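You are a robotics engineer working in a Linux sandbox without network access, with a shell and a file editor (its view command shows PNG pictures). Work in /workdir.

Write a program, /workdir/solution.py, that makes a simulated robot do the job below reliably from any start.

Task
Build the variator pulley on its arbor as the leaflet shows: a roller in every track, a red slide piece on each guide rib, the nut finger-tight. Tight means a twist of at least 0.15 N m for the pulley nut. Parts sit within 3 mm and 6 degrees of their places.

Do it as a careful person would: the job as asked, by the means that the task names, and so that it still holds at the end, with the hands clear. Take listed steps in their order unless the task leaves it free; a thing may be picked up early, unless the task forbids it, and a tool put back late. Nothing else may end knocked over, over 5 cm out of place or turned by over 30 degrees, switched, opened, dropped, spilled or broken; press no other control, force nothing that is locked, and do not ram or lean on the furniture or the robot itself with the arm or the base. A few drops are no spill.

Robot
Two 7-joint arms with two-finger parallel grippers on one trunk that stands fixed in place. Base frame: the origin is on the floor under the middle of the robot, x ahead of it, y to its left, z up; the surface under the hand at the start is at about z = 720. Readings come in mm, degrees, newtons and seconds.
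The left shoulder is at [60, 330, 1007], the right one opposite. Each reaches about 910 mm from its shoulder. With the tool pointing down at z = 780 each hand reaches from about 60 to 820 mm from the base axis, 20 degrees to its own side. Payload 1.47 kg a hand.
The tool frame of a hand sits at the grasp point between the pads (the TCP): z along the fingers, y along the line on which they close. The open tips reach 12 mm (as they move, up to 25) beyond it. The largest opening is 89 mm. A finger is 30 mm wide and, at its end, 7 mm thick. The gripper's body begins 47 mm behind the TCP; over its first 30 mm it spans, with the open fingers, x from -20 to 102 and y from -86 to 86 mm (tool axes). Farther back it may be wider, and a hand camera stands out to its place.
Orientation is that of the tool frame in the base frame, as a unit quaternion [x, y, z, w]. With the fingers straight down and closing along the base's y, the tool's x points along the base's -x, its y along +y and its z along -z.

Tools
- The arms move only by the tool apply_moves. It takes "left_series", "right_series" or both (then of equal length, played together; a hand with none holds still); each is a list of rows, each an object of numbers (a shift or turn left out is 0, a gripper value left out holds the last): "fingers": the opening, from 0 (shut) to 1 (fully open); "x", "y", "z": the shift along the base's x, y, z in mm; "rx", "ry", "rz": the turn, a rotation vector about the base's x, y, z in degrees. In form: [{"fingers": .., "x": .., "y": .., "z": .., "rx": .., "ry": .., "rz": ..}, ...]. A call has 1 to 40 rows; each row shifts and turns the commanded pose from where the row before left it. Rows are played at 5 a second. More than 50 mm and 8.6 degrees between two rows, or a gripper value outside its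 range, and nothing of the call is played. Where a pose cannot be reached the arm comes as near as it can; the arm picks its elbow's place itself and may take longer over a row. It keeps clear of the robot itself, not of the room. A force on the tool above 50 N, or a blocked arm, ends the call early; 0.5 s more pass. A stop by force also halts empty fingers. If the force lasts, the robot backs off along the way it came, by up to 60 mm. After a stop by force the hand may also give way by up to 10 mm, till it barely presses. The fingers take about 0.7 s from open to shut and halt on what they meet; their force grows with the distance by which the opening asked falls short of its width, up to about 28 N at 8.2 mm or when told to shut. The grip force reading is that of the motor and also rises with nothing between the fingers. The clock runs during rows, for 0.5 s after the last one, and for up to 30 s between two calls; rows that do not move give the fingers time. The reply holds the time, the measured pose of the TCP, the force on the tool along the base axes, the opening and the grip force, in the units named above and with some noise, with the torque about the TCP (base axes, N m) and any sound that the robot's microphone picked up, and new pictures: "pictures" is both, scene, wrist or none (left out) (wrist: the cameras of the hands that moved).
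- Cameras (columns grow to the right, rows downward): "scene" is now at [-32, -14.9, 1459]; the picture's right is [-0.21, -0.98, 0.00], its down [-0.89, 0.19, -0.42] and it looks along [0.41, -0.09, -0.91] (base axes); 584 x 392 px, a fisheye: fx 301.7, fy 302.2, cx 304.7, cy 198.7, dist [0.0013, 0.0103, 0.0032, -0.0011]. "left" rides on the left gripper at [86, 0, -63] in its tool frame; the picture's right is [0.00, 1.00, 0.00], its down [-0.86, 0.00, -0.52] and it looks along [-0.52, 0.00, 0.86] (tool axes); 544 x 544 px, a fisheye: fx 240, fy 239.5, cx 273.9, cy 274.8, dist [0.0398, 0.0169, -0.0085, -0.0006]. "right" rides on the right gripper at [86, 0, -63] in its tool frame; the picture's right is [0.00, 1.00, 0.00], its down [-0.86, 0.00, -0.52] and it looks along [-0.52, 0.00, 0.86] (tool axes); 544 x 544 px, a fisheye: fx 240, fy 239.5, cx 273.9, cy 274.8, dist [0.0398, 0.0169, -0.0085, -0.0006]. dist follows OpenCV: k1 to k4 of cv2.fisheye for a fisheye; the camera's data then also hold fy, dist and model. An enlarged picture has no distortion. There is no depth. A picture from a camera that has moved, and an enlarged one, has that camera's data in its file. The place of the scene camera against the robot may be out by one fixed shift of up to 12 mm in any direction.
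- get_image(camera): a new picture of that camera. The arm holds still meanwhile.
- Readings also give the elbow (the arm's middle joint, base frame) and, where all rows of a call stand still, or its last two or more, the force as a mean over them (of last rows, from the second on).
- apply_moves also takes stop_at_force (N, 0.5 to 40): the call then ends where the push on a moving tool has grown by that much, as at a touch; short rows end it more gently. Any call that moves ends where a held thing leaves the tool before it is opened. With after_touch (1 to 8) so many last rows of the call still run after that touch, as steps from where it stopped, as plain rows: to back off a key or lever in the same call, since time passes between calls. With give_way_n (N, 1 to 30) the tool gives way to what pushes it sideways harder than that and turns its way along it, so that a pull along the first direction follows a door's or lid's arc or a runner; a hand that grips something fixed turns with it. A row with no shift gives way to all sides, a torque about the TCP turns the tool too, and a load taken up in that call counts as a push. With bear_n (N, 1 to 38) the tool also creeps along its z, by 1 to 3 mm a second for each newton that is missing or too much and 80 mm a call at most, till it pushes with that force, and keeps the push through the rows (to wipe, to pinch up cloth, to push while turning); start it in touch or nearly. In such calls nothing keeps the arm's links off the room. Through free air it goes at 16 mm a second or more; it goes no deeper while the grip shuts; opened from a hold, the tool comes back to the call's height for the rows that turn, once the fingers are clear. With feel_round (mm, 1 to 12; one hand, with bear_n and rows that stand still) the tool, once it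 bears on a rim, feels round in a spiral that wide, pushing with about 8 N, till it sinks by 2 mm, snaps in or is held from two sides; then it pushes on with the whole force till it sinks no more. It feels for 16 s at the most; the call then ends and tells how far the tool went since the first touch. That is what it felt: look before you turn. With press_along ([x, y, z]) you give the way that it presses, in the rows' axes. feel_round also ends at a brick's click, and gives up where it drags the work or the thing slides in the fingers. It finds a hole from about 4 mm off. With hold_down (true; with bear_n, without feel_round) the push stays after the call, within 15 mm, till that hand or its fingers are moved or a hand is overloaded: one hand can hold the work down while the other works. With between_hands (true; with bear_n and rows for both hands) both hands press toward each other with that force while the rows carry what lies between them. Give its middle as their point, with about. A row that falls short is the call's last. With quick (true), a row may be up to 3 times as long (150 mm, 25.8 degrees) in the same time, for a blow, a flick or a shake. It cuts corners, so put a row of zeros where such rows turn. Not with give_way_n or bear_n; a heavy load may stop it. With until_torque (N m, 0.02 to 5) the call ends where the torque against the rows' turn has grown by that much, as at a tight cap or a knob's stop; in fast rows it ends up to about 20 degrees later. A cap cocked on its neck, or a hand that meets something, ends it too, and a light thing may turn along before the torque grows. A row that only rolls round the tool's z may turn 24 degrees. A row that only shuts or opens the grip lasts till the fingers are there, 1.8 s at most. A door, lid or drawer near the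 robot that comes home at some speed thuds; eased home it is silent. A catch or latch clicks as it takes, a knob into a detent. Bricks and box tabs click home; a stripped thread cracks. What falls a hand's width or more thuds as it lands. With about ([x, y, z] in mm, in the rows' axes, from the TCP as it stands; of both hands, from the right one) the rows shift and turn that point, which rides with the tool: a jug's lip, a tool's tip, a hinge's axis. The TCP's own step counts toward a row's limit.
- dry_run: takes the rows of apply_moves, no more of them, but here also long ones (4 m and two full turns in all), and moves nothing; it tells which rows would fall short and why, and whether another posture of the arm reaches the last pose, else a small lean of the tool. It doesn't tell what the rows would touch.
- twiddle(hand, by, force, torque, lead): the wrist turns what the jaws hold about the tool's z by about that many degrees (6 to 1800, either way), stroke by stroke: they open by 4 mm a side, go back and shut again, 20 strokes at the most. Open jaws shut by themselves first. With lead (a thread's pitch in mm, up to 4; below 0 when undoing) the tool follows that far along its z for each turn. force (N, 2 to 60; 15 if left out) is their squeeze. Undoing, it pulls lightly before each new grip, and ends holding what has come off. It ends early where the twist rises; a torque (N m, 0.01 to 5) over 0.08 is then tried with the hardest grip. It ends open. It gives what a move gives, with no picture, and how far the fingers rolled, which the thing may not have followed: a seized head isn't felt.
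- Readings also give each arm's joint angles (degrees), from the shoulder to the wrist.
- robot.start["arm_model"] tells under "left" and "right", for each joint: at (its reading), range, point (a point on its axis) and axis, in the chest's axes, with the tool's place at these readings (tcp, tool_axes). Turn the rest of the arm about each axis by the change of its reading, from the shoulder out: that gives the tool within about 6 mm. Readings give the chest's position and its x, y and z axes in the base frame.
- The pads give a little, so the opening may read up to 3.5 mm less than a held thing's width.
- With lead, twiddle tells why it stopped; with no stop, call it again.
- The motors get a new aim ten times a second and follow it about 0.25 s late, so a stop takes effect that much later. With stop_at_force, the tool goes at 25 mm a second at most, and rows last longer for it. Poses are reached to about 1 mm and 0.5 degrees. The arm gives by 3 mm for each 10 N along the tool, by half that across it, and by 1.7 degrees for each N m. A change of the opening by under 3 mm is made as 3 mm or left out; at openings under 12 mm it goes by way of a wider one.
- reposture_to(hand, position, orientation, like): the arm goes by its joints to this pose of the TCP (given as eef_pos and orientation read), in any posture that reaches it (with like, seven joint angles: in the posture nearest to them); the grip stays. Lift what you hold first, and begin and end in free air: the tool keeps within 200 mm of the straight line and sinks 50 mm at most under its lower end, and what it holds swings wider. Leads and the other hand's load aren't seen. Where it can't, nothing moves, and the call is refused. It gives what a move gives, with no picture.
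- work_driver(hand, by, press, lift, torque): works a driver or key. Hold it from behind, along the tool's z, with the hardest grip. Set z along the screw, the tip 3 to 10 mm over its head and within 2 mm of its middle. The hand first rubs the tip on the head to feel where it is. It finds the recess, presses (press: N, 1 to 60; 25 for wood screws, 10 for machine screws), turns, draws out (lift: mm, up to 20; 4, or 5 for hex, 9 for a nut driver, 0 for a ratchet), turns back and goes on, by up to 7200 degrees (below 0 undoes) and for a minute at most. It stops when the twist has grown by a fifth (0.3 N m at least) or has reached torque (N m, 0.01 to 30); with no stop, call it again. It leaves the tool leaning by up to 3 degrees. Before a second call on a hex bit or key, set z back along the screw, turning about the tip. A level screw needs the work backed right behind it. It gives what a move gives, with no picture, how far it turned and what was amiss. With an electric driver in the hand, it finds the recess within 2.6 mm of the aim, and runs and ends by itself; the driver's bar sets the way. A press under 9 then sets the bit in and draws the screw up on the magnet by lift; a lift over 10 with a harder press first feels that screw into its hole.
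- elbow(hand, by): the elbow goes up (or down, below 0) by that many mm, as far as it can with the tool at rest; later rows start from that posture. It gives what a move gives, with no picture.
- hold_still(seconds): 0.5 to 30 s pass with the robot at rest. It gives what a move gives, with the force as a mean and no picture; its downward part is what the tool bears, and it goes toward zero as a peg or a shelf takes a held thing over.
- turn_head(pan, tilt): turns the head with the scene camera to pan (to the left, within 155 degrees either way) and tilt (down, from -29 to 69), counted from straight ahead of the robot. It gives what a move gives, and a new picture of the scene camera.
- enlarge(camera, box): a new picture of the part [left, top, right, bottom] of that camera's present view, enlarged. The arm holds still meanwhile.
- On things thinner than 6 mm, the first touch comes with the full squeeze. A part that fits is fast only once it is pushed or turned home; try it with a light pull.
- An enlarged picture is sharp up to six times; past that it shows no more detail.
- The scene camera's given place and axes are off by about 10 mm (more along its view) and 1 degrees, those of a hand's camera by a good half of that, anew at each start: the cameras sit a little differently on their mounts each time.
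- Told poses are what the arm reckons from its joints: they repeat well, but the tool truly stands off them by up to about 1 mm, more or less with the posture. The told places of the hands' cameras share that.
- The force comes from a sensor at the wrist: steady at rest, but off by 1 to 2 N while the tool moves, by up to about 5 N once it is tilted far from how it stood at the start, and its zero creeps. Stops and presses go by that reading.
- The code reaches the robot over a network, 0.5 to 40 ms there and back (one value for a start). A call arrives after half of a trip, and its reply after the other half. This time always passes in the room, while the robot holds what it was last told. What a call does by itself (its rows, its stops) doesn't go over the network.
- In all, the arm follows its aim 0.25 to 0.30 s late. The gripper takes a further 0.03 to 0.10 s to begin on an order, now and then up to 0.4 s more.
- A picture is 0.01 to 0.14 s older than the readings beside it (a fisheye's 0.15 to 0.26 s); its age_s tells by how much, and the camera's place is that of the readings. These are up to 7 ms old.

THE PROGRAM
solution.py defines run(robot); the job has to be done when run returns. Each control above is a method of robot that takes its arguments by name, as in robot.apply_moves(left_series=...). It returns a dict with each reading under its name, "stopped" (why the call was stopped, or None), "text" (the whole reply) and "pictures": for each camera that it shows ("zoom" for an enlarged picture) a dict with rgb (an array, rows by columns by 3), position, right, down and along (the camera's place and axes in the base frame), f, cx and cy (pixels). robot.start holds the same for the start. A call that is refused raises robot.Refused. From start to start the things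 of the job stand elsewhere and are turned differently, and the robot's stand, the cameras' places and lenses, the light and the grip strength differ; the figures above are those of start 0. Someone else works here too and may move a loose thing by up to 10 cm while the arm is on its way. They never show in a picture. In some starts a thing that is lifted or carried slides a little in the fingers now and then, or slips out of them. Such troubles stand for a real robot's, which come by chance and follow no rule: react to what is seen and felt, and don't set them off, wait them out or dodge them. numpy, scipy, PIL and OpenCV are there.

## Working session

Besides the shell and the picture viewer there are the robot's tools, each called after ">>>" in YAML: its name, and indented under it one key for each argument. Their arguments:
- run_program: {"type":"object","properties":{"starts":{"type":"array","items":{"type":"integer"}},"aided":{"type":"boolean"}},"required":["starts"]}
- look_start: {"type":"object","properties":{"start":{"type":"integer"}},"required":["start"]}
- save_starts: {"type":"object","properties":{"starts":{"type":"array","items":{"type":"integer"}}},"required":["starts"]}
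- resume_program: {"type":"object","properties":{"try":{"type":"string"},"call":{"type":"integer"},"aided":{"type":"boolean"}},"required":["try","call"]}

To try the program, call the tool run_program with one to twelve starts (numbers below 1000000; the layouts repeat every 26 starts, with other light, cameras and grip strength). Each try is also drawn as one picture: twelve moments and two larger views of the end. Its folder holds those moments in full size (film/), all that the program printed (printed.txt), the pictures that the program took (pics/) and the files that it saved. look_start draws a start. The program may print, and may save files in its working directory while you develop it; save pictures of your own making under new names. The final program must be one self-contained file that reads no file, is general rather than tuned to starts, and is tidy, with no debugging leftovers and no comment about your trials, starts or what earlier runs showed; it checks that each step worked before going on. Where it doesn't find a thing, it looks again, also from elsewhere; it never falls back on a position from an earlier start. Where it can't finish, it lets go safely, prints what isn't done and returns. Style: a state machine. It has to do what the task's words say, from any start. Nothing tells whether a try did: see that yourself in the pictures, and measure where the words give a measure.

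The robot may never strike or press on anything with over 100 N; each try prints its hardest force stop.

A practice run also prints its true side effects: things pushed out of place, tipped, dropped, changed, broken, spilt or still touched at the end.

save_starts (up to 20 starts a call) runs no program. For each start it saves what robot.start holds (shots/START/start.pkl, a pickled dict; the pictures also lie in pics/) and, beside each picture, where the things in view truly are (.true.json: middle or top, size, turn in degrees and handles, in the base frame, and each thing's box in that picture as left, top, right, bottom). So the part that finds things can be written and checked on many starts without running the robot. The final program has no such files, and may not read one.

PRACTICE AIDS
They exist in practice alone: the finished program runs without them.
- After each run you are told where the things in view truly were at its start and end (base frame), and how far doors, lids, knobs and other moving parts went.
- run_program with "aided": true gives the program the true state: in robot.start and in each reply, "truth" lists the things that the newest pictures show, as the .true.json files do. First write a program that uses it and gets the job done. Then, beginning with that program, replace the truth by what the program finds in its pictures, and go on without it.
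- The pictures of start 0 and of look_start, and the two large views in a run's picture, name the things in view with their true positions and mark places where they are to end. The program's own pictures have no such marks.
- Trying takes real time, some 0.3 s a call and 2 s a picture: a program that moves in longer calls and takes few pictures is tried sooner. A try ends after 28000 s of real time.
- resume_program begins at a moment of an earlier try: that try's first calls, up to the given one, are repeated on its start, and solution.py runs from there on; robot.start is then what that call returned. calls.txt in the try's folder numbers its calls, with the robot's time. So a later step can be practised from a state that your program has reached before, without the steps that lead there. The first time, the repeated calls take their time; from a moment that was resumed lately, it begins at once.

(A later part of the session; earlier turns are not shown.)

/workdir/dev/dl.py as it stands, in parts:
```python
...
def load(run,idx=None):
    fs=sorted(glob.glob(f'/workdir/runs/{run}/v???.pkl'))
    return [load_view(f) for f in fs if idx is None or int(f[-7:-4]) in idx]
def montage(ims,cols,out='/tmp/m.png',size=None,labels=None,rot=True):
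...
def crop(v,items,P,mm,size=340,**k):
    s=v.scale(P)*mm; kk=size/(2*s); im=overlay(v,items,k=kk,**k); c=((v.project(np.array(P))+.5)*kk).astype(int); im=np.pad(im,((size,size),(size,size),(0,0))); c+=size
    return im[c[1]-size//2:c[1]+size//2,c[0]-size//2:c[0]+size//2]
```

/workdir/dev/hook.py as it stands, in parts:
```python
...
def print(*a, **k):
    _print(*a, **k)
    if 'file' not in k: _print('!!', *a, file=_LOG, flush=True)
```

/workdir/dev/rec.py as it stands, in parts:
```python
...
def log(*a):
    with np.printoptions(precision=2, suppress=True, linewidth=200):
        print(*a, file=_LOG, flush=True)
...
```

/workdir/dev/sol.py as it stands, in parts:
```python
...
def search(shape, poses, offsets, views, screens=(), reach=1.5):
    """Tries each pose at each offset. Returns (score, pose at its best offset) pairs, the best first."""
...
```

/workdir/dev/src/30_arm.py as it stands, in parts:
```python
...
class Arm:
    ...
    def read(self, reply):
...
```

```bash
cd /workdir; cat dev/src/20_view.py dev/rec.py; cat dev/lg; ls runs | tail -30; cat dev/ed.py
```

```text
# ---------------------------------------------------------------- pictures

def told_pose(picture):
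    pose = shift(picture["position"])
    pose[:3, :3] = Rotation.from_matrix(np.stack([picture[k] for k in ("right", "down", "along")], 1)).as_matrix()
    return pose


def fisheye_pixels(lens, local):
    off_axis = np.maximum(np.hypot(local[:, 0], local[:, 1]), 1e-9)
    theta = np.arctan2(off_axis, local[:, 2])
    bent = theta * (1 + sum(k * theta ** (2 * i + 2) for i, k in enumerate(lens["dist"])))
    return local[:, :2] * (bent / off_axis)[:, None] * [lens["f"], lens["fy"]] + [lens["cx"], lens["cy"]]


def sample(image, pixels):
    """Bilinear values of an image at an array of pixels of shape (rows, columns, 2)."""
    return cv2.remap(image, pixels.astype(np.float32), None, cv2.INTER_LINEAR)


class View:
    """An enlarged picture with its pinhole camera, and the tool pose, opening and load of its hand."""

    def __init__(self, picture, mount_error):
        self.rgb = np.ascontiguousarray(picture["rgb"])
        self.f, self.centre = picture["f"], np.array([picture["cx"], picture["cy"]])
        self.told = told_pose(picture)
        self.pose = self.told @ mount_error
        self.tool = self.opening = self.load = self.grey = None
        self.gradients, self.cache = {}, {}

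    def project(self, points):
        local = place(inverse(self.pose), points)
        return self.centre + self.f * local[..., :2] / np.maximum(local[..., 2:], 1.0)

    def inside(self, pixels, margin=2.0):
        return ((pixels >= margin) & (pixels <= np.subtract(self.rgb.shape[1::-1], 1 + margin))).all(-1)

    def rays(self, pixels):
        flat = (np.asarray(pixels, float) - self.centre) / self.f
        return unit(np.concatenate([flat, np.ones_like(flat[..., :1])], -1) @ self.pose[:3, :3].T)

    def on_level(self, pixels, z):
        """Where the pixels' rays reach the height z."""
        rays, eye = self.rays(pixels), origin(self.pose)
        return eye + rays * (z - eye[2]) / np.minimum(rays[..., 2:], -1e-3)

    def scale(self, point):
        """Pixels to the mm at a point."""
        return self.f / max(place(inverse(self.pose), point)[2], 1.0)

    def gradient(self, blur):
        """The colour gradients along columns and rows, in units of the picture's own grain."""
        if blur not in self.gradients:
            smooth = cv2.GaussianBlur(np.log(self.rgb.astype(np.float32) + 30), (0, 0), blur)
            dx, dy = (cv2.Sobel(smooth, cv2.CV_32F, *order) / 8 for order in ((1, 0), (0, 1)))
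            grain = max(float(np.median(np.sqrt((dx ** 2 + dy ** 2).sum(2)))), 0.004 / blur)
            self.gradients[blur] = dx / grain, dy / grain
        return self.gradients[blur]

    def contrast(self, pixels, normals, offsets, blur):
        """How strong an edge across the normals is at each offset from the pixels."""
        spots = pixels[:, None] + offsets[:, None] * normals[:, None]
        dx, dy = (sample(g, spots) for g in self.gradient(blur))
        nx, ny = (normals[:, k, None, None].astype(np.float32) for k in range(2))
        across = np.sqrt(((dx * nx + dy * ny) ** 2).sum(2))
        along = np.sqrt(((dx * ny - dy * nx) ** 2).sum(2))
        return across, np.maximum(across - 1.5 * along, 0)

    def crests(self):
        """How clear an edge runs through each pixel (0 to 1), and twice the angle of its normal."""
        if "crests" not in self.cache:
            dx, dy = self.gradient(1.3)
            cosine, sine = (dx ** 2 - dy ** 2).sum(2), 2 * (dx * dy).sum(2)
            power, doubled = np.hypot(cosine, sine), np.arctan2(sine, cosine)
            grid = np.indices(power.shape)[::-1].transpose(1, 2, 0)
            normal = np.stack([np.cos(doubled / 2), np.sin(doubled / 2)], -1)
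            crest = (power >= sample(power, grid + normal)) & (power >= sample(power, grid - normal))
            self.cache["crests"] = crest * power / (power + 25), doubled
        return self.cache["crests"]

    def nearness(self, reach):
        """For each of eight directions of the normal, how near a clear edge is: 0 to 1, fading over reach pixels."""
        reach = max(2, round(reach))
        if reach not in self.cache:
            clear, doubled = self.crests()
            disc = cv2.getStructuringElement(cv2.MORPH_ELLIPSE, (reach | 1, reach | 1))
            layers = [cv2.dilate(clear * np.maximum(np.cos(doubled - k * math.pi / 4), 0) ** 3, disc) for k in range(8)]
            self.cache[reach] = np.float16([cv2.GaussianBlur(layer, (0, 0), reach / 3) for layer in layers])
        return self.cache[reach]


def in_sight(points, view, screens):
    """Which points a view shows. screens are the (shape, pose) pairs that may be in the way."""
    seen = view.inside(view.project(points), 3)
    for screen, pose in [*screens, *hand_screens(view)]:
        back = inverse(pose)
        seen[seen] = ~screen.hides(place(back, origin(view.pose)), place(back, points[seen]))
    return seen


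def visible_edges(shape, pose, view, screens, step):
    """Edge points of the shape that the view shows (shape frame), their pixels and pixel normals."""
    points, directions = shape.edges(place(inverse(pose), origin(view.pose)), step)
    world = place(pose, points)
    pixels, seen = view.project(world), in_sight(world, view, screens)
    along = view.project(world + 0.1 * directions @ pose[:3, :3].T) - pixels
    seen &= np.linalg.norm(along, axis=1) > 0.025 * view.scale(origin(pose))
    return points[seen], pixels[seen], unit(along[seen, ::-1] * [1, -1])


def edge_peaks(view, pixels, normals, reach, blur, keep=4):
    """Offsets and strengths (0 to 1) of the strongest edges within reach along each normal."""
    spacing = max(0.5, blur / 2)
    count = math.ceil(reach / spacing) + 1
    offsets = np.arange(-count, count + 1) * spacing
    across, aligned = view.contrast(pixels, normals, offsets, blur)
    before, here, after = across[:, :-2], across[:, 1:-1], across[:, 2:]
    strength = np.where((here > before) & (here >= after), aligned[:, 1:-1] ** 2, 0)
    strength = strength / (strength + 12)
    found = offsets[1:-1] + spacing * np.clip(0.5 * (before - after) / np.minimum(before - 2 * here + after, -1e-6), -1, 1)
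    best = np.argsort(-strength, 1)[:, :keep]
    return np.take_along_axis(found, best, 1), np.take_along_axis(strength, best, 1)


def soft_match(offsets, strengths, moved, sigma):
    """For edge points moved along their normals: how far the likeliest edges lie, and how sure that is."""
    gaps = offsets - moved[:, None]
    weights = strengths * np.exp(-0.5 * (gaps / sigma) ** 2)
    total = weights.sum(1)
    return (weights * gaps).sum(1) / (total + 1e-9), total / (total + 0.3), weights.max(1)


def fit(shape, pose, views, screens=(), reach=3.0, loose=(5, 5, 5, 20, 20, 20), points=260):
    """Fits the shape's edges to the pictures. Returns the pose, and the share of edges found in the worst direction.

    reach is how far the edges may lie from where they are expected, and loose how far the pose may
    be off, along and about the base axes.
    """
    start, stiffness = pose, 1 / np.square(np.maximum(loose, 1e-3))
    step = max(0.7, 14 * shape.radius / points)
    while True:
        lines, middle = [], origin(pose)
        for view in views:
            scale = view.scale(middle)
            fine = max(1.5 / scale, 0.2)
            sigma = max(reach / 2, fine) * scale
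            local, pixels, normals = visible_edges(shape, pose, view, screens, step)
            if len(local) > 5:
                blur = 1.3 if sigma < 6 else 2.6
                lines.append((view, scale, sigma, local, pixels, normals,
                              *edge_peaks(view, pixels, normals, 2.5 * sigma, blur)))
        if not lines:
            return pose, 0.0
        for narrow in (1.0, 1.0, 0.8, 0.65):
            drift = np.r_[origin(pose) - origin(start), rotation_vector(pose @ inverse(start))]
            matrix, pull, found, wanted = np.diag(stiffness), -stiffness * drift, np.zeros((2, 2)), np.eye(2)
            for view, scale, sigma, local, pixels, normals, offsets, strengths in lines:
                world = place(pose, local)
                now = view.project(world)
                gap, sure, best = soft_match(offsets, strengths, ((now - pixels) * normals).sum(1), sigma * narrow)
                depth = (world - origin(view.pose)) @ view.pose[:3, 2]
                slope = np.c_[view.f * normals, -((now - view.centre) * normals).sum(1)] @ view.pose[:3, :3].T
                slope /= depth[:, None]
                rows = np.c_[slope, np.radians(np.cross(world - origin(pose), slope))]
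                weighted = rows * (sure / (2 * sigma) ** 2)[:, None]
                matrix, pull = matrix + weighted.T @ rows, pull + weighted.T @ gap
                found, wanted = found + (normals.T * best) @ normals, wanted + normals.T @ normals
            change = np.linalg.solve(matrix, pull)
            pose = shift(change[:3]) @ turn_about(origin(pose), change[3:]) @ pose
        if reach < 0.3:
            return pose, float(np.linalg.eigvals(np.linalg.solve(wanted, found)).real.min())
        reach *= 0.55


def search(shape, poses, offsets, views, screens=(), reach=1.5):
    """Tries each pose at each offset. Returns (score, pose at its best offset) pairs, the best first."""
    found = []
    for pose in poses:
        total, count = np.zeros(len(offsets)), 5
        for view in views:
            points, _, normals = visible_edges(shape, pose, view, screens, shape.radius / 6)
            pixels = view.project(place(pose, points) + offsets[:, None])
            inside = view.inside(pixels)
            column, row = np.moveaxis((pixels * inside[..., None] + 0.5).astype(int), -1, 0)
            layer = np.round(np.arctan2(normals[:, 1], normals[:, 0]) * 8 / math.pi).astype(int) % 8
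            nearness = view.nearness(reach * view.scale(origin(poses[0])))
            total, count = total + (nearness[layer, row, column] * inside).sum(1, float), count + len(points)
        found.append((total.max() / count, shift(offsets[total.argmax()]) @ pose))
    return sorted(found, key=lambda pair: -pair[0])
import pickle as _pickle, os as _os, time as _time
_LOG = open('log.txt', 'w')
_CALLS = open('moves.txt', 'w')
def log(*a):
    with np.printoptions(precision=2, suppress=True, linewidth=200):
        print(*a, file=_LOG, flush=True)
_NV = [0]
def save_view(v, **k):
    _NV[0] += 1
    jpg = cv2.imencode('.jpg', v.rgb, [cv2.IMWRITE_JPEG_QUALITY, 97, cv2.IMWRITE_JPEG_SAMPLING_FACTOR, cv2.IMWRITE_JPEG_SAMPLING_FACTOR_444])[1]
    _pickle.dump(dict(jpg=jpg, f=v.f, centre=v.centre, told=v.told, pose=v.pose, tool=v.tool, opening=v.opening, **k), open('v%03d.pkl' % _NV[0], 'wb'))
    return _NV[0]
class Tap:
    def __init__(s, robot):
        s._r = robot; s.start = robot.start; s.Refused = robot.Refused; s.n = 0; s.truth = robot.start.get('truth'); s.clock = 0
    def __getattr__(s, name):
        def call(**k):
            try:
                r = getattr(s._r, name)(**k)
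            except s.Refused as e:
                s.n += 1; print(s.n, name, 'REFUSED', e, file=_CALLS, flush=True); raise
            s.n += 1
            if r.get('truth'): s.truth = r['truth']
            s.clock = r.get('clock', s.clock)
            h = k.get('hand') or k.get('camera') or ('left' if 'left_series' in k else 'right' if 'right_series' in k else getattr(s, 'h', 'left'))
            s.h = h
            a = {x: y for x, y in k.items() if not x.endswith('series')}
            rows = k.get(h + '_series')
            if rows: a['rows'] = len(rows); a['sum'] = [round(sum(w.get(c, 0) for w in rows), 1) for c in ('x', 'y', 'z', 'rx', 'ry', 'rz')]; a['f'] = [round(w['fingers'] * 88.8, 1) for w in rows if 'fingers' in w]
            extra = [l for l in r['text'].split('\n') if not l.startswith(('left_', 'right_', 'clock', 'chest', 'head pan')) and 'joints allow' not in l and 'times; it has' not in l]
            print(s.n, s.clock, name, h, a, '->', *[r.get(h + x) for x in ('_eef_pos', '_force', '_wrist_torque', '_grip_width', '_grasp_force', '_joint angles') if h + x in r], ' | '.join(extra), file=_CALLS, flush=True)
            return r
        return call
#!/usr/bin/env python3
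"""dev/lg run from_call to_call [-a]: compact log"""
import sys,re,glob
r=glob.glob(f'/workdir/runs/{sys.argv[1]}')[0];a,b=int(sys.argv[2]),int(sys.argv[3]);A=len(sys.argv)>4;n=0;o=''
for l in open(r+'/log.txt'):
    m=re.search(r'call (\d+)',l)
    if m: n=int(m[1])
    if not a<=n<=b: continue
    l=l.strip()
    if l.startswith('view'): o+=' v'+l.split()[1];continue
    if not A:
        if l.startswith(('leads','== CHOOSE')): continue
        if l.startswith('locate') and float(re.search(r'score (\S+)',l)[1])<0.27: continue
        l=re.sub(r' t [\d.]+$','',l);l=re.sub(r' real \d+','',l)
    o+='\n'+re.sub(r' +',' ',l)[:250]
print(o)
014_start11
014_start37
015_start0
015_start13
015_start18
015_start20
015_start3
015_start5
015_start7
015_start9
016_start22
017_start22
018_start22
019_start22
020_start0
020_start11
020_start22
020_start24
021_start22
022_start22
023_start22
024_start22
025_start0
025_start11
025_start12
025_start18
025_start2
025_start22
025_start24
025_start5
def ed(f,*pairs):
    import glob
    p=glob.glob(f'/workdir/dev/src/{f}*.py')[0] if f[0].isdigit() else '/workdir/dev/'+f
    s=open(p).read()
    for a,b in zip(pairs[::2],pairs[1::2]):
        if isinstance(a,tuple):
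            assert s.count(a[0])==1,(s.count(a[0]),a[0]); i=s.index(a[0]); j=s.index(a[1],i+1) if a[1] else len(s); s=s[:i]+b+s[j:]
        else:
            assert s.count(a)==1,(s.count(a),a); s=s.replace(a,b)
    open(p,'w').write(s)
```

```bash
cd /workdir; for s in 18; do grep -n '!!' runs/025_start$s/log.txt; tail -n 75 runs/025_start$s/log.txt | cut -c1-200; done
```

```text
36:!! draw_arbor: the fingers stand 0.0 mm apart instead of 11.8
93:!! aim: the right arm could not change its posture: stopped (right hand): the held thing left the tool; the commanded pose is now the measured one
203:!! check: the roller is 5.0 mm and 51 degrees off its place
211:!! plan: there is no way to take the roller
231:!! insert: the roller does not go in
244:!! insert: the roller does not go in
246:!! built 4
   view 56 call 263 [ 677. -136.  732.]
   locate roller [ 676. -139.  734.] [676.8 -137.7 736.1] tilt 90.1 yaw 10.0 score 0.90 t 0.9
   locate slide piece [ 640. -134.  738.] [641.0 -133.8 737.5] tilt 13.6 yaw -27.1 score 0.79 t 3.0
   plan right roller w 13 seat pick [676.8 -137.7 764.2] spin 11 lean 0@-79 put [653.5 6.6 813.1] spin -67 lean 0@-157 part in tool [ 0.    0.   28.15] t 0.8
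== PICK roller 4 call 263 clock 410.4 real 490
== AIM roller 4 call 269 clock 423.9 real 503
   view 57 call 272 [663. -17. 769.]
   track arbor [664.4 -17.7 719.8] tilt 0.3 yaw -67.4 d[0.77 0.98 0.18] r[0.3 -0.1 -0.4] score 0.45
   track sliding pulley [664.3 -17.3 763.2] tilt 0.3 yaw 22.6 d[-0.14 -0.08 0.29] r[-0.2 -0.1 0.3] score 0.54
   view 58 call 273 [654.   6. 852.]
   in hand roller d [ 0.49 -0.11 -0.09] r [-0.71 -1.75 -0.52] score 0.62
   track arbor [664.2 -17.7 720.2] tilt 0.2 yaw -67.4 d[-0.04 -0.21 0.42] r[0.2 0.1 0.0] score 0.48
   track sliding pulley [664.2 -17.3 763.3] tilt 0.2 yaw 22.7 d[0.13 0.07 -0.35] r[-0.1 -0.0 0.1] score 0.55
   put True [653.4 7.0 813.7] spin -68 lean 4@-52
== INSERT roller 4 call 273 clock 427.6 real 510
== CHECK roller 4 call 279 clock 436.4 real 520
   view 59 call 283 [664. -18. 785.]
   view 60 call 286 [664. -18. 785.]
   track arbor [664.1 -17.3 720.4] tilt 0.2 yaw -67.4 d[-0.44 0.03 0.15] r[0.2 0.1 0.0] score 0.50
   track sliding pulley [664.2 -16.8 763.2] tilt 0.4 yaw 22.2 d[0.17 0.04 -0.24] r[0.2 -0.1 -0.5] score 0.57
   locate roller [655.   5. 779.] [654.2 5.9 783.7] tilt 38.5 yaw 4.0 score 0.76 t 0.7
   sight roller [654.2 5.9 783.7] tilt 38.5 yaw 4.0 d[1.30 4.76 -0.47] r[-35.6 -46.4 -96.6] score 0.76
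   misfit 5.0 51.2
   view 61 call 289 [664. -17. 785.]
   view 62 call 292 [664. -17. 785.]
   track arbor [663.8 -17.1 719.9] tilt 0.2 yaw -67.3 d[-0.28 -0.20 -0.53] r[0.2 0.2 0.1] score 0.46
   track sliding pulley [663.9 -16.7 763.0] tilt 0.3 yaw 22.3 d[-0.09 -0.01 0.32] r[-0.0 0.1 -0.0] score 0.53
   locate roller [655.   5. 779.] [654.0 6.0 783.6] tilt 38.6 yaw 0.1 score 0.69 t 1.3
   sight roller [654.0 6.0 783.6] tilt 38.6 yaw 0.1 d[1.30 4.86 -0.46] r[-34.3 -48.0 -99.3] score 0.69
   misfit 5.0 51.2
   misfit 5.0 51.2
!! check: the roller is 5.0 mm and 51 degrees off its place
== RECOVER roller 4 call 292 clock 452.0 real 538
== CHOOSE roller 4 call 293 clock 455.4 real 540
== PLAN roller 4 call 293 clock 455.4 real 540
   view 63 call 296 [654.   6. 784.]
   view 64 call 299 [654.   6. 784.]
   locate roller [674.  -9. 738.] [670.3 -18.2 727.1] tilt 0.0 yaw 0.0 score 0.00 t 0.2
   plan None t 0.8
!! plan: there is no way to take the roller
== RECOVER roller 4 call 299 clock 461.7 real 548
== CHOOSE roller 4 call 300 clock 464.0 real 549
== PLAN roller 4 call 300 clock 464.0 real 549
   view 65 call 303 [ 602. -289.  732.]
   view 66 call 306 [ 602. -289.  732.]
   locate roller [ 601. -290.  734.] [600.7 -290.4 735.7] tilt 90.2 yaw -167.9 score 1.02 t 0.8
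   locate roller [ 630. -315.  732.] [629.7 -316.2 726.2] tilt 0.2 yaw 7.6 score 0.88 t 0.7
   plan right roller w 13 seat pick [597.2 -291.0 763.8] spin 10 lean 0@-80 put [654.2 6.3 813.4] spin 112 lean 0@22 part in tool [ 3.5  -0.   28.15] t 0.8
== PICK roller 4 call 306 clock 472.3 real 561
== AIM roller 4 call 312 clock 485.4 real 573
   view 67 call 315 [664. -17. 769.]
   track arbor [662.7 -18.2 719.7] tilt 0.2 yaw -67.4 d[0.57 -1.38 -0.20] r[-0.0 -0.2 -0.1] score 0.38
   track sliding pulley [663.0 -17.4 762.8] tilt 0.2 yaw 22.4 d[0.14 0.03 -0.02] r[0.4 -0.0 0.3] score 0.52
   view 68 call 316 [653.  10. 852.]
   in hand roller d [-0.   -0.14 -0.65] r [ -0.52 -10.21  -1.07] score 0.64
   track arbor [662.8 -18.1 719.5] tilt 0.2 yaw -67.4 d[-0.02 0.10 -0.14] r[-0.1 -0.2 0.1] score 0.38
   track sliding pulley [663.0 -17.3 762.9] tilt 0.2 yaw 22.4 d[-0.09 0.01 0.23] r[-0.1 -0.1 -0.1] score 0.51
   put True [652.8 8.1 813.3] spin 111 lean 6@-72
== INSERT roller 4 call 316 clock 489.6 real 581
!! insert: the roller does not go in
== RECOVER roller 4 call 353 clock 531.7 real 649
   put True [652.8 8.1 813.3] spin 111 lean 6@-72
== AIM roller 4 call 355 clock 533.8 real 652
   view 69 call 356 [663. -18. 769.]
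   track arbor [662.9 -18.3 719.7] tilt 0.2 yaw -67.5 d[0.18 0.02 0.14] r[0.0 -0.2 -0.2] score 0.36
   track sliding pulley [663.5 -18.7 762.9] tilt 0.3 yaw 18.4 d[-0.01 -1.29 -0.15] r[0.1 0.1 -3.8] score 0.51
   view 70 call 357 [653.  10. 853.]
   in hand roller d [-0.22 -0.08  0.3 ] r [-0.28  2.79 -0.67] score 0.55
   track arbor [663.0 -18.2 719.7] tilt 0.2 yaw -67.5 d[-0.03 0.09 0.02] r[-0.0 -0.2 0.1] score 0.36
   track sliding pulley [663.5 -18.8 762.7] tilt 0.2 yaw 18.5 d[-0.15 -0.10 -0.21] r[-0.1 -0.1 -0.0] score 0.50
   put True [656.0 5.2 813.6] spin 107 lean 2@133
== INSERT roller 4 call 357 clock 533.8 real 657
!! insert: the roller does not go in
== RECOVER roller 4 call 394 clock 575.0 real 724
!! built 4
```

```bash
cd /workdir; dev/mv 025_start18 263 283; dev/py <<'E'
import dl,inspect
print(inspect.getsource(dl))
E
```

```text
264 417.0 right {rows=4,sum=[-25.3,64.1,23.7,-0.2,-0.0,-25.8],f=[]} -> [677.2,-138.0,879.9] [-0.4,0.3,0.1] [-0.05,-0.09,0.01] 88.8 0.1
265 418.2 right {rows=3,sum=[-0.1,0.1,-91.7,-0.1,-0.1,0.0],f=[18.0]} -> [676.8,-137.1,787.5] [-0.2,0.5,0.2] [-0.07,-0.05,0.01] 17.6 0.1
266 420.4 right {saf=4,rows=8,sum=[0.0,-0.2,-23.8,-0.0,0.1,-0.0],f=[]} -> [676.9,-137.3,763.6] [0.0,0.5,0.3] [-0.07,-0.03,-0.01] 17.6 0.2
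267 421.4 right {rows=1,sum=[0.0,0.0,0.0,0.0,0.0,0.0],f=[0.0]} -> [676.8,-137.3,763.6] [-0.2,0.5,0.1] [-0.07,-0.04,-0.01] 12.8 24.4
268 422.6 right {rows=3,sum=[0.0,0.0,25.0,0.0,0.0,0.0],f=[]} -> [676.1,-137.6,788.3] [-0.1,0.6,0.0] [-0.08,-0.02,-0.01] 12.8 25.2
269 423.9 right {rows=3,sum=[0.2,-0.0,91.0,-0.0,0.0,-0.0],f=[]} -> [677.1,-137.2,880.1] [0.0,0.8,-0.1] [-0.13,-0.02,0.01] 12.8 25.4
270 426.6 right {rows=10,sum=[-23.3,144.1,-0.0,0.1,0.0,-78.0],f=[]} -> [654.5,5.9,879.8] [-0.1,0.5,0.0] [-0.07,-0.05,0.0] 12.8 24.9
271 427.6 hold_still right {seconds=0.5} -> [654.3,6.0,879.5] [-0.3,0.5,0.1] [-0.08,-0.06,0.0] 12.8 25.0
274 430.1 right {rows=2,sum=[-0.5,0.6,-52.1,-3.0,-2.3,-0.3],f=[]} -> [653.4,7.0,827.1] [0.1,1.0,0.0] [-0.15,0.02,-0.01] 12.8 25.1
275 430.9 right {rows=1,sum=[-0.0,-0.0,-7.8,-0.0,-0.0,-0.0],f=[]} -> [653.6,7.2,820.4] [0.0,1.1,0.0] [-0.16,-0.01,-0.01] 12.8 24.8
276 432.6 right {saf=3,rows=4,sum=[-0.1,-0.1,-6.3,-0.0,0.0,-0.0],f=[]} -> [653.8,7.6,815.7] [0.1,0.5,1.1] [-0.1,0.01,0.0] 12.8 25.3 stopped in row 4 (right hand)=the force on the tool changed by as much as was asked; the commanded pose now lies on the rows line,as far along as the tool got
277 433.6 right {rows=1,sum=[0.0,0.0,0.0,0.0,0.0,0.0],f=[18.0]} -> [653.8,7.6,815.6] [-0.2,0.9,-0.1] [-0.13,-0.04,0.0] 18.1 0.0
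278 434.8 right {rows=3,sum=[-0.4,-0.2,25.0,0.0,0.0,0.0],f=[]} -> [653.7,6.2,840.0] [0.0,0.9,0.0] [-0.14,-0.01,-0.02] 18.1 0.0
279 436.4 right {rows=1,sum=[0.2,0.4,39.5,-0.0,0.0,0.1],f=[]} -> [653.5,7.0,878.7] [0.1,0.8,0.0] [-0.12,0.01,0.0] 18.1 0.1
280 438.6 right {rows=1,sum=[0.0,0.0,0.0,0.0,0.0,0.0],f=[88.8]} -> [653.4,7.2,879.8] [0.0,0.7,-0.1] [-0.11,0.01,0.01] 88.8 0.0
281 440.6 right {rows=6,sum=[18.4,30.9,41.2,4.6,-7.0,30.2],f=[]} -> [672.0,38.2,921.3] [-0.1,0.8,0.1] [-0.12,-0.01,-0.02] 88.8 0.1
282 441.6 hold_still right {seconds=0.5} -> [672.0,38.7,921.2] [-0.3,1.1,-0.2] [-0.17,-0.04,-0.02] 88.8 0.1
"""dev helpers: load saved views, draw overlays"""
import sys,glob,pickle,time
sys.path.insert(0,'/workdir/dev')
from sol import *
import sol
np.set_printoptions(precision=2,suppress=True,linewidth=200)
def load_view(f):
    d=pickle.load(open(f,'rb'))
    v=View.__new__(View); v.__dict__.update(d); v.rgb=cv2.imdecode(d['jpg'],1); v.gradients={}; v.n=int(f[-7:-4]); v.cache={}; v.load=None
    return v
def load(run,idx=None):
    fs=sorted(glob.glob(f'/workdir/runs/{run}/v???.pkl'))
    return [load_view(f) for f in fs if idx is None or int(f[-7:-4]) in idx]
def montage(ims,cols,out='/tmp/m.png',size=None,labels=None,rot=True):
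    R=[]
    for i,im in enumerate(ims):
        im=np.ascontiguousarray(im[::-1,::-1]) if rot else im.copy()
        if size: im=cv2.resize(im,(size,int(size*im.shape[0]/im.shape[1])),interpolation=cv2.INTER_AREA if size<im.shape[1] else cv2.INTER_CUBIC)
        if labels: cv2.putText(im,str(labels[i]),(3,14),0,0.5,(0,0,0),3); cv2.putText(im,str(labels[i]),(3,14),0,0.5,(255,255,0),1)
        R.append(im)
    while len(R)%cols: R.append(R[0]*0)
    cv2.imwrite(out,np.vstack([np.hstack(R[i:i+cols]) for i in range(0,len(R),cols)])[...,::-1])
def overlay(v,items,k=1,step=0.5,screens=(),gain=1.0):
    im=cv2.resize(v.rgb,None,fx=k,fy=k,interpolation=cv2.INTER_CUBIC)
    if gain!=1: im=(255*(im/255.)**(1/gain)).astype(np.uint8)
    C=[(0,255,0),(255,0,255),(255,255,0),(0,255,255),(255,128,0)]
    for j,(sh,p) in enumerate(items):
        _,px,_=visible_edges(sh,p,v,[s for s in screens if s[1] is not p],step)
        for u in (px+0.5)*k-0.5: im[int(round(u[1])),int(round(u[0]))]=C[j%5]
    return im
import io,zlib
_KINDS = {k.name: k for k in (*SMALL_PARTS, *BIG_THINGS)}
class _U(pickle.Unpickler):
    def persistent_load(s, p):
        return {'k': lambda: _KINDS[p[1]], 's': lambda: SEATS[p[1]], 'r': lambda: None, 'e': lambda: State[p[1]], 'c': lambda: getattr(sol,p[1]), 'i': lambda: np.zeros(p[1], np.uint8)}[p[0]]()
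def snap(run,call):
    return _U(io.BytesIO(zlib.decompress(pickle.load(open(glob.glob(f'/workdir/runs/{run}')[0]+'/snaps.pkl','rb'))[call]))).load()
def crop(v,items,P,mm,size=340,**k):
    s=v.scale(P)*mm; kk=size/(2*s); im=overlay(v,items,k=kk,**k); c=((v.project(np.array(P))+.5)*kk).astype(int); im=np.pad(im,((size,size),(size,size),(0,0))); c+=size
    return im[c[1]-size//2:c[1]+size//2,c[0]-size//2:c[0]+size//2]
```

```bash
cd /workdir; dev/py <<'E'
vs=load('025_start18',[58,59,60,61])
P=np.array([654.2,5.9,783.7])
montage([crop(vs[0],[],[654,6,830],45,400)]+[crop(v,[],P,35,400) for v in vs[1:]],4)
E
grep -h -A1 -B0 '== INSERT roller' runs/025_start*/log.txt | head -0
for s in 0 2 11 22 24; do echo start $s; python3 - <<E
import re
L=open('/workdir/runs/025_start$s/log.txt').read().split('\n');M={int(l.split()[0]):l for l in open('/workdir/runs/025_start$s/moves.txt')}
for i,l in enumerate(L):
    if l.startswith('== INSERT roller'):
        c=int(re.search(r'call (\d+)',l)[1])
        put=L[i-1].strip(); ih=[x for x in L[i-6:i] if 'in hand' in x]
        sg=[x for x in L[i:i+12] if 'sight' in x]
        print(put[9:], 'STOP' if 'stopped' in M[c+3] else '', re.search(r'-> (\[.*?\])',M[c+3])[1], re.search(r'd\[.*?\]',sg[0])[0] if sg else '')
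E
done
```

```text
start 0
[670.0 -115.5 814.5] spin 33 lean 5@23 STOP [670.5, -115.8, 816.9] d[-0.04 -0.10 -0.07]
[694.7 -128.0 813.8] spin 93 lean 2@92  [694.2, -127.8, 813.7] d[-0.19 -0.01 -0.54]
[715.3 -113.6 815.6] spin 152 lean 4@15  [715.3, -113.6, 815.6] d[-0.11 0.01 -0.25]
[714.3 -88.5 813.0] spin 32 lean 25@32 STOP [714.8, -88.9, 818.4] d[0.22 0.23 0.17]
[692.3 -73.2 814.3] spin -88 lean 6@-87  [692.1, -73.5, 814.2] d[-0.11 0.22 -0.26]
[669.3 -88.2 814.2] spin -29 lean 4@-21  [669.2, -88.1, 814.3] d[0.10 -1.21 -1.00]
start 2
[667.7 -111.7 813.5] spin -73 lean 1@157  [668.0, -111.4, 812.8] d[-0.14 0.01 -0.43]
[649.9 -130.1 813.9] spin -14 lean 3@-174  [650.0, -129.8, 814.9] d[-0.22 0.33 -0.52]
[656.9 -156.7 813.2] spin 47 lean 3@91  [656.7, -156.3, 813.1] d[-0.17 0.09 0.29]
[680.1 -160.7 814.0] spin 104 lean 3@-36  [680.3, -160.6, 813.4] d[-0.12 -0.06 0.48]
[696.4 -143.1 814.0] spin -15 lean 3@-10  [696.5, -143.0, 814.1] d[-0.11 -0.11 -0.03]
[691.8 -120.3 813.8] spin 45 lean 3@49 STOP [691.6, -120.1, 816.8] d[-0.01 0.16 -0.33]
start 11
[608.9 161.8 812.9] spin 8 lean 1@-148  [608.6, 161.4, 813.1] d[-0.36 0.16 0.15]
[624.5 138.9 812.9] spin 67 lean 6@67  [624.7, 138.8, 813.1] d[-0.22 -0.05 0.62]
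[652.0 144.0 811.6] spin -52 lean 9@131  [651.9, 143.4, 810.9] d[-0.11 0.02 -0.16]
[661.9 168.7 811.9] spin 8 lean 8@-171 STOP [663.1, 168.1, 815.5] d[0.26 0.29 -0.32]
[644.7 189.6 811.8] spin -111 lean 22@68  [644.7, 189.4, 811.7] d[-0.11 -0.16 -0.22]
[620.0 184.7 812.8] spin -52 lean 0@-85  [620.0, 185.2, 813.4] d[-0.12 -0.06 0.44]
start 22
[681.3 152.6 813.0] spin -138 lean 4@-144  [681.2, 153.1, 813.0] d[0.33 -0.56 -0.12]
[653.8 159.2 813.5] spin -79 lean 2@33  [653.2, 159.0, 812.9] d[-0.04 0.01 0.27]
[633.7 143.1 813.2] spin -19 lean 3@-32  [634.1, 143.6, 812.6] d[-0.34 0.33 0.21]
[639.2 116.8 813.1] spin 41 lean 1@-45  [639.4, 116.9, 813.8] d[-0.01 -0.16 0.51]
[664.9 106.6 813.1] spin 102 lean 4@98  [664.6, 106.9, 813.0] d[0.24 -0.35 -0.12]
[684.0 126.2 813.4] spin -18 lean 4@174  [684.4, 126.2, 812.5] d[-0.12 0.16 0.19]
start 24
[600.8 186.3 811.7] spin 58 lean 4@91 STOP [601.3, 186.0, 815.6] d[-0.03 -0.00 -0.18]
[627.6 185.4 811.4] spin -64 lean 2@110 STOP [628.3, 185.0, 814.5] d[0.44 0.40 -0.05]
[642.2 208.6 812.1] spin -2 lean 7@168  [643.0, 208.5, 811.9] d[0.04 0.34 0.44]
[629.2 231.0 812.7] spin -124 lean 2@99  [629.6, 230.8, 812.7] d[0.12 0.17 -0.11]
[601.9 235.2 812.1] spin -64 lean 6@-58 STOP [602.8, 235.4, 815.7] d[-0.20 -0.03 0.53]
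[589.2 211.4 811.0] spin -4 lean 1@16 STOP [589.9, 211.2, 813.1] d[-0.20 0.42 -0.22]
```

View /tmp/m.png

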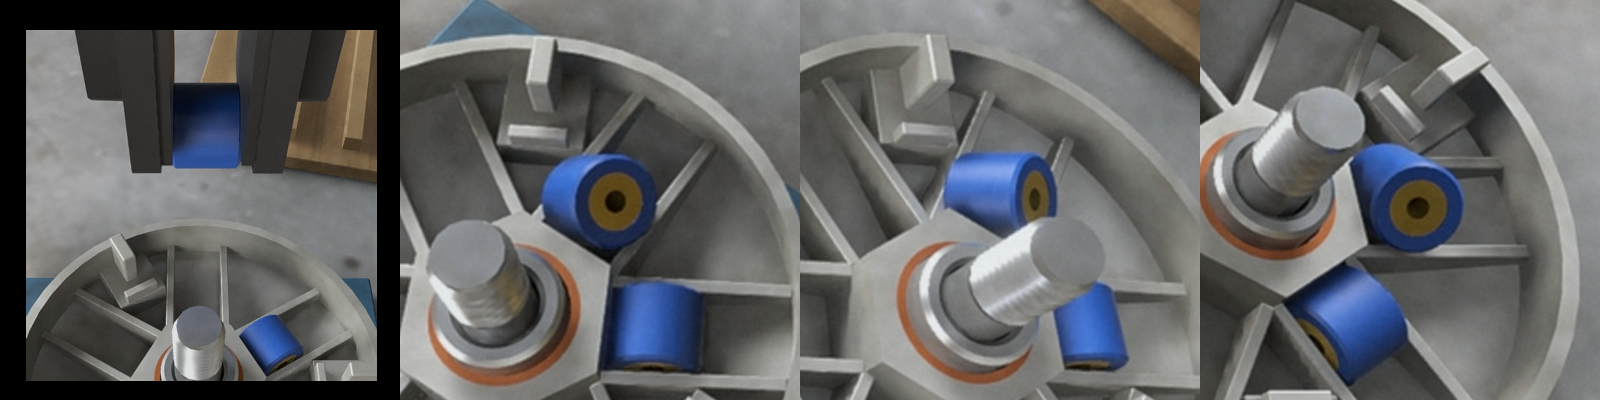

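```bash
cd /workdir; grep -H '!!' runs/02[0-5]_*/log.txt | cut -c6-170; for r in runs/02[0-5]_*; do grep -H 'left the tool' $r/moves.txt | cut -c6-230 | sed 's/orientation.*->/->/'; done
```

```text
020_start0/log.txt:!! survey: no pulley board is to be found
020_start0/log.txt:!! survey: no pulley board is to be found
020_start0/log.txt:!! survey: no pulley board is to be found
020_start0/log.txt:!! built 0
020_start11/log.txt:!! survey: no pulley board is to be found
020_start11/log.txt:!! survey: no pulley board is to be found
020_start11/log.txt:!! survey: no pulley board is to be found
020_start11/log.txt:!! built 0
020_start22/log.txt:!! built 3
020_start24/log.txt:!! plan: no washer is to be found
020_start24/log.txt:!! plan: no washer is to be found
020_start24/log.txt:!! pick: a finger met something on the way down
020_start24/log.txt:!! aim: the right arm could not change its posture: it found no way there; nothing moved
020_start24/log.txt:!! recover: there is no way to put the steel sleeve down
020_start24/log.txt:!! built 1
021_start22/log.txt:!! check: the roller is not to be seen in its place
021_start22/log.txt:!! insert: the roller does not go in
021_start22/log.txt:!! built 4
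022_start22/log.txt:!! aim: the right arm stopped: stopped in row 4 (right hand): the held thing left the tool; the commanded pose is now the measured one
022_start22/log.txt:!! check: the ramp plate is 5.4 mm and 3 degrees off its place
022_start22/log.txt:!! insert: the ramp plate does not go in
022_start22/log.txt:!! built 12
023_start22/log.txt:!! check: the ramp plate is not to be seen in its place
023_start22/log.txt:!! NING_GRIPS, bench.relief())
023_start22/log.txt:!! built 14
024_start22/log.txt:!! {'stopped': None, 'clock': 1287.7, 'head pan, tilt': [0.0, 50.1], 'fingers rolled': 900.0, 'strokes': 6, 'pictures': {}}
024_start22/log.txt:!! {'stopped': None, 'clock': 1363.0, 'head pan, tilt': [0.0, 50.1], 'fingers rolled': 900.0, 'strokes': 6, 'pictures': {}}
024_start22/log.txt:!! {'stopped': 'the twist at the wrist rose to the torque asked for', 'clock': 1422.4, 'head pan, tilt': [0.0, 50.1], 'fingers rolled': 368.0, 's
024_start22/log.txt:!! built 14
025_start0/log.txt:!! built 15
025_start11/log.txt:!! pick: the left arm stopped: stopped in row 3 (left hand): the held thing left the tool; the commanded pose is now the measured one
025_start11/log.txt:!! aim: the left arm could not change its posture: stopped (left hand): the held thing left the tool; the commanded pose is now the measured one
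025_start11/log.txt:!! pick: the fingers stand 18.8 mm apart instead of 19.1
025_start11/log.txt:!! pick: the left arm stopped: stopped in row 3 (left hand): the held thing left the tool; the commanded pose is now the measured one
025_start11/log.txt:!! plan: there is no way to take the nut
025_start11/log.txt:!! plan: there is no way to take the nut
025_start11/log.txt:!! built 14
025_start12/log.txt:!! check: no arbor is to be found
025_start12/log.txt:!! built 2
025_start18/log.txt:!! draw_arbor: the fingers stand 0.0 mm apart instead of 11.8
025_start18/log.txt:!! aim: the right arm could not change its posture: stopped (right hand): the held thing left the tool; the commanded pose is now the measured on
025_start18/log.txt:!! check: the roller is 5.0 mm and 51 degrees off its place
025_start18/log.txt:!! plan: there is no way to take the roller
025_start18/log.txt:!! insert: the roller does not go in
025_start18/log.txt:!! insert: the roller does not go in
025_start18/log.txt:!! built 4
025_start2/log.txt:!! pick: the fingers stand 2.0 mm apart instead of 31.15
025_start2/log.txt:!! plan: there is no way to take the ramp plate
025_start2/log.txt:!! plan: there is no way to take the ramp plate
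025_start2/log.txt:!! plan: there is no way to take the ramp plate
025_start2/log.txt:!! plan: there is no way to take the ramp plate
025_start2/log.txt:!! built 12
025_start22/log.txt:!! pick: the left arm stopped: stopped in row 2 (left hand): the held thing left the tool; the commanded pose is now the measured one
025_start22/log.txt:!!  b, step)], opening)
025_start22/log.txt:!! built 14
025_start24/log.txt:!! pick: a finger met something on the way down
025_start24/log.txt:!! tighten: the nut has not come tight
025_start24/log.txt:!! built 15
025_start5/log.txt:!! aim: the right arm could not change its posture: it found no way there; nothing moved
025_start5/log.txt:!! aim: the right arm could not change its posture: it found no way there; nothing moved
025_start5/log.txt:!! set_down: the right arm could not change its posture: it found no way there; nothing moved
025_start5/log.txt:!! aim: the right arm could not change its posture: it found no way there; nothing moved
025_start5/log.txt:!! built 1
022_start22/moves.txt:609 889.0 apply_moves right {'rows': 6, 'sum': [-111.4, 234.2, 39.2, -2.7, -4.8, 37.9], 'f': []} -> [689.1, -3.8, 898.4] [-0.1, -0.1, 0.4] [0.01, -0.04, -0.02] 0.0 22.6 [23.9, 46.3, 5.1, 63.3, -2.6, 61.9
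025_start11/moves.txt:100 165.9 apply_moves left {'rows': 3, 'sum': [0.0, 0.0, 25.0, 0.0, 0.0, 0.0], 'f': []} -> [644.5, -52.2, 791.3] [-0.1, 0.5, -0.2] [-0.07, 0.0, 0.0] 0.0 22.6 [40.5, 60.1, -14.1, 55.4, 13.0, 65.8, 69.6] s
025_start11/moves.txt:468 705.1 reposture_to left {'hand': 'left', 'position': [667.999732389491, 188.8220207542655, 880.0251751013947], 'orientation': [0.9528451406471568, 0.3034545428966949, 0.000454489467944832, 0.00112773
025_start11/moves.txt:631 989.5 apply_moves left {'rows': 3, 'sum': [-0.1, -0.2, 105.9, 0.0, 0.0, -0.1], 'f': []} -> [514.8, -217.7, 880.9] [0.9, 1.0, -0.7] [-0.14, 0.12, -0.01] 0.0 22.5 [51.3, 50.0, 2.0, 59.2, -9.8, 64.3, -1
025_start18/moves.txt:159 248.6 reposture_to right {'hand': 'right', 'position': [708.1011065719545, -94.82642533552139, 877.8754215703634], 'orientation': [0.9758823217506133, 0.21724918703995288, -0.0009731342822240622, 0.0
025_start22/moves.txt:129 197.9 apply_moves left {'rows': 2, 'sum': [0.1, 0.2, 76.2, 0.0, 0.0, 0.0], 'f': []} -> [503.3, 299.4, 880.5] [-0.1, -0.3, -0.4] [0.05, 0.0, 0.01] 0.0 22.1 [-6.4, 1.7, 10.3, 130.3, -0.2, 47.9, 64.7] s
```

```bash
cd /workdir; dev/lg 025_start11 90 104 | tail -12; dev/lg 025_start11 455 490 | tail -22; dev/lg 025_start11 596 660; dev/mv 025_start11 605 612;  dev/mv 025_start11 627 631; dev/lg 025_start18 150 175| grep -v '^track'; dev/lg 025_start22 120 145 | grep -v '^track'
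```

```text
 v28 v29
locate slide piece [631. -84. 734.] [631.2 -83.8 735.3] tilt 0.7 yaw 121.7 score 0.82
locate steel sleeve [644. -50. 742.] [644.8 -52.0 742.6] tilt 0.3 yaw -6.1 score 0.45
plan left steel sleeve w 20 seat pick [644.7 -52.1 766.7] spin 42 lean 0@42 put [634.7 165.2 801.6] spin -21 lean 0@-21 part in tool [ 0. 0. 24.09]
== PICK steel sleeve 1 call 95 clock 141.4
!! pick: the left arm stopped: stopped in row 3 (left hand): the held thing left the tool; the commanded pose is now the measured one
== RECOVER steel sleeve 1 call 100 clock 165.9
 v99 v100
locate slide piece [381. -3. 732.] [381.2 -3.3 727.3] tilt 0.3 yaw -120.8 score 0.90
plan left slide piece w 13 seat pick [381.1 -3.2 754.9] spin -121 lean 0@-39 put [668.2 188.8 815.8] spin 35 lean 0@-51 part in tool [ 0. 0. 27.55]
== PICK slide piece 11 call 461 clock 688.8
== AIM slide piece 11 call 467 clock 702.9
!! aim: the left arm could not change its posture: stopped (left hand): the held thing left the tool; the commanded pose is now the measured one
== RECOVER slide piece 11 call 468 clock 705.1 v101
== PLAN slide piece 11 call 472 clock 709.9 v102 v103 v104 v105
locate slide piece [589. 77. 732.] [589.1 77.0 724.8] tilt 89.4 yaw 72.0 score 0.90
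plan right slide piece w 13 STAGE pick [594.8 56.2 748.0] spin 106 lean 61@106 put [393.1 8.9 756.6] spin 60 lean 13@-120 part in tool [-9.66 0. 30.18] v106
 v126
track arbor [634.7 165.6 719.5] tilt 0.2 yaw 67.9 d[0.10 -0.30 -0.25] r[-0.0 -0.2 0.2] score 0.44
track sliding pulley [634.6 164.9 762.7] tilt 0.3 yaw 156.9 d[-0.01 -0.03 -0.00] r[-0.0 0.1 -0.1] score 0.54
sight washer [634.6 164.8 799.7] tilt 1.8 yaw 67.2 d[-0.49 -0.17 0.17] r[-0.3 -1.6 -0.7] score 0.92
misfit 0.6 1.7
misfit 0.6 1.7
== PLAN nut 14 call 597 clock 910.3 v127 v128
locate nut [ 511. -124. 744.] [512.3 -112.8 729.3] tilt 7.7 yaw 17.3 score 0.64
locate steel sleeve [ 514. -101. 732.] [512.5 -112.2 728.4] tilt 9.1 yaw -16.4 score 0.29
locate nut [ 514. -101. 732.] [512.3 -112.8 729.3] tilt 7.7 yaw 17.3 score 0.64
plan left nut w 19.1 seat pick [513.5 -116.2 756.2] spin 17 lean 8@110 put [634.6 165.2 835.2] spin 68 lean 0@66 part in tool [ 0. 0. 27.1]
== PICK nut 14 call 603 clock 917.4
!! pick: the fingers stand 18.8 mm apart instead of 19.1
== RECOVER nut 14 call 609 clock 936.5 v129
== PLAN nut 14 call 613 clock 941.5 v130 v131 v132 v133
locate nut [ 524. -214. 732.] [522.6 -219.0 719.8] tilt 0.3 yaw 56.0 score 0.62
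locate nut [ 518. -231. 732.] [522.6 -219.0 719.8] tilt 0.3 yaw 56.0 score 0.62
locate nut [ 536. -227. 732.] [522.6 -219.0 719.8] tilt 0.3 yaw 56.0 score 0.62
plan left nut w 19.1 seat pick [515.2 -218.4 749.1] spin 176 lean 10@-5 put [637.4 172.1 837.4] spin 68 lean 10@-112 part in tool [-2.21 0. 30.11]
== PICK nut 14 call 625 clock 964.5
!! pick: the left arm stopped: stopped in row 3 (left hand): the held thing left the tool; the commanded pose is now the measured one
== RECOVER nut 14 call 631 clock 989.5 v134
== PLAN nut 14 call 635 clock 995.5 v135 v136 v137 v138 v139 v140 v141
locate nut [405. -78. 732.] [408.8 -74.2 731.6] tilt 104.7 yaw 24.5 score 0.47
locate nut [424. -79. 732.] [408.8 -74.2 731.6] tilt 104.7 yaw 24.6 score 0.47
plan None
!! plan: there is no way to take the nut
== RECOVER nut 14 call 656 clock 1035.4
== PLAN nut 14 call 659 clock 1047.7
605 931.1 left {rows=3,sum=[1.4,-3.5,-100.0,0.0,-0.0,0.0],f=[24.1]} -> [515.2,-119.0,779.8] [0.4,1.2,-0.6] [-0.16,0.06,0.03] 24.0 0.2
606 933.2 left {saf=4,rows=8,sum=[-1.2,3.0,-23.7,-0.0,-0.0,-0.1],f=[]} -> [513.3,-116.0,755.6] [0.4,1.2,-0.6] [-0.14,0.07,0.03] 24.0 0.0
607 934.2 left {rows=1,sum=[0.0,0.0,0.0,0.0,0.0,0.0],f=[0.0]} -> [514.7,-116.5,756.4] [0.4,0.4,1.3] [-0.15,0.03,0.02] 18.8 28.1
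608 935.4 left {rows=3,sum=[0.0,0.0,25.0,0.0,0.0,0.0],f=[]} -> [514.2,-115.9,780.6] [0.6,1.0,-0.7] [-0.13,0.11,0.02] 18.8 27.8
609 936.5 left {rows=3,sum=[-0.2,-0.1,99.0,-0.0,-0.0,-0.1],f=[]} -> [513.0,-116.0,879.4] [-0.3,1.3,-1.3] [-0.15,-0.03,0.02] 18.8 0.1
610 937.9 left {rows=1,sum=[0.0,0.0,0.0,0.0,0.0,0.0],f=[88.8]} -> [513.5,-116.5,879.5] [0.3,1.2,-0.6] [-0.14,0.06,0.02] 88.8 0.0 heard=thud
611 940.5 left {rows=10,sum=[-0.9,28.9,100.3,-5.8,-7.1,69.8],f=[]} -> [512.8,-86.8,979.9] [0.4,0.9,-0.4] [-0.12,0.05,0.01] 88.8 0.0
612 941.5 hold_still left {seconds=0.5} -> [512.7,-86.9,979.6] [0.5,0.8,-0.6] [-0.12,0.08,0.02] 88.8 0.0
627 983.8 left {rows=4,sum=[0.1,0.1,-106.6,-0.0,0.0,0.0],f=[24.1]} -> [515.0,-218.1,772.9] [1.0,0.8,-0.7] [-0.1,0.13,0.0] 24.0 0.0
628 985.9 left {saf=4,rows=8,sum=[0.1,-0.2,-23.9,-0.0,0.0,0.0],f=[]} -> [514.7,-217.7,749.4] [0.9,0.9,-0.5] [-0.12,0.12,-0.01] 24.0 0.1
629 986.9 left {rows=1,sum=[0.0,0.0,0.0,0.0,0.0,0.0],f=[0.0]} -> [514.6,-217.8,749.6] [0.8,1.0,0.0] [-0.13,0.12,-0.01] 18.8 27.4
630 988.0 left {rows=3,sum=[0.0,0.0,25.0,0.0,0.0,0.0],f=[]} -> [515.5,-217.9,774.1] [0.9,0.9,-1.1] [-0.11,0.11,-0.01] 18.8 27.6
631 989.5 left {rows=3,sum=[-0.1,-0.2,105.9,0.0,0.0,-0.1],f=[]} -> [514.8,-217.7,880.9] [0.9,1.0,-0.7] [-0.14,0.12,-0.01] 0.0 22.5 heard=thud | stopped in row 3 (left hand)=the held thing left the tool; the commanded pose is now the measured one
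 v35
locate steel sleeve [ 774. -278. 742.] [770.4 -273.1 742.9] tilt 0.4 yaw -7.7 score 0.39
locate steel sleeve [ 763. -263. 742.] [770.2 -273.2 742.9] tilt 0.4 yaw 3.8 score 0.37
plan right steel sleeve w 20 seat pick [769.1 -275.0 766.8] spin -121 lean 8@56 put [662.7 -16.2 801.9] spin 98 lean 7@-82 part in tool [ 0.91 0. 23.97]
== PICK steel sleeve 1 call 150 clock 215.3
== AIM steel sleeve 1 call 156 clock 244.9
!! aim: the right arm could not change its posture: stopped (right hand): the held thing left the tool; the commanded pose is now the measured one
== RECOVER steel sleeve 1 call 159 clock 248.6 v36
== PLAN steel sleeve 1 call 163 clock 253.8 v37 v38
locate steel sleeve [ 719. -133. 742.] [728.5 -139.0 742.8] tilt 0.1 yaw 2.2 score 0.55
locate nut [ 719. -133. 742.] [728.6 -138.9 744.2] tilt 1.0 yaw 4.2 score 0.27
locate steel sleeve [ 746. -145. 734.] [729.8 -141.1 739.2] tilt 0.9 yaw -2.2 score 0.34
locate nut [ 746. -145. 734.] [737.5 -152.5 726.5] tilt 140.4 yaw 75.5 score 0.33
plan right steel sleeve w 20 seat pick [728.6 -139.0 766.8] spin -124 lean 0@-174 put [663.0 -18.4 802.1] spin 88 lean 0@58 part in tool [ 0. 0. 24.09]
== PICK steel sleeve 1 call 169 clock 260.4
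== AIM steel sleeve 1 call 175 clock 284.4
 v32 v33
locate sliding pulley [504. 298. 750.] [503.4 300.2 735.7] tilt 0.1 yaw 60.7 score 0.69
plan left sliding pulley w 31.15 seat pick [503.4 300.3 778.9] spin 61 lean 0@-77 put [660.8 133.5 806.6] spin 11 lean 0@23 part in tool [ 0. 0. 43.19]
== PICK sliding pulley 2 call 123 clock 185.9
!! pick: the left arm stopped: stopped in row 2 (left hand): the held thing left the tool; the commanded pose is now the measured one
== RECOVER sliding pulley 2 call 129 clock 197.9 v34
== PLAN sliding pulley 2 call 133 clock 202.6 v35 v36
locate sliding pulley [475. 300. 750.] [476.1 298.5 729.3] tilt 6.9 yaw 47.9 score 0.65
plan left sliding pulley w 31.15 seat pick [471.2 296.9 772.2] spin -132 lean 7@18 put [660.8 133.5 806.6] spin -49 lean 0@23 part in tool [ 0. -0. 43.19]
== PICK sliding pulley 2 call 139 clock 212.3
== AIM sliding pulley 2 call 145 clock 222.2
```

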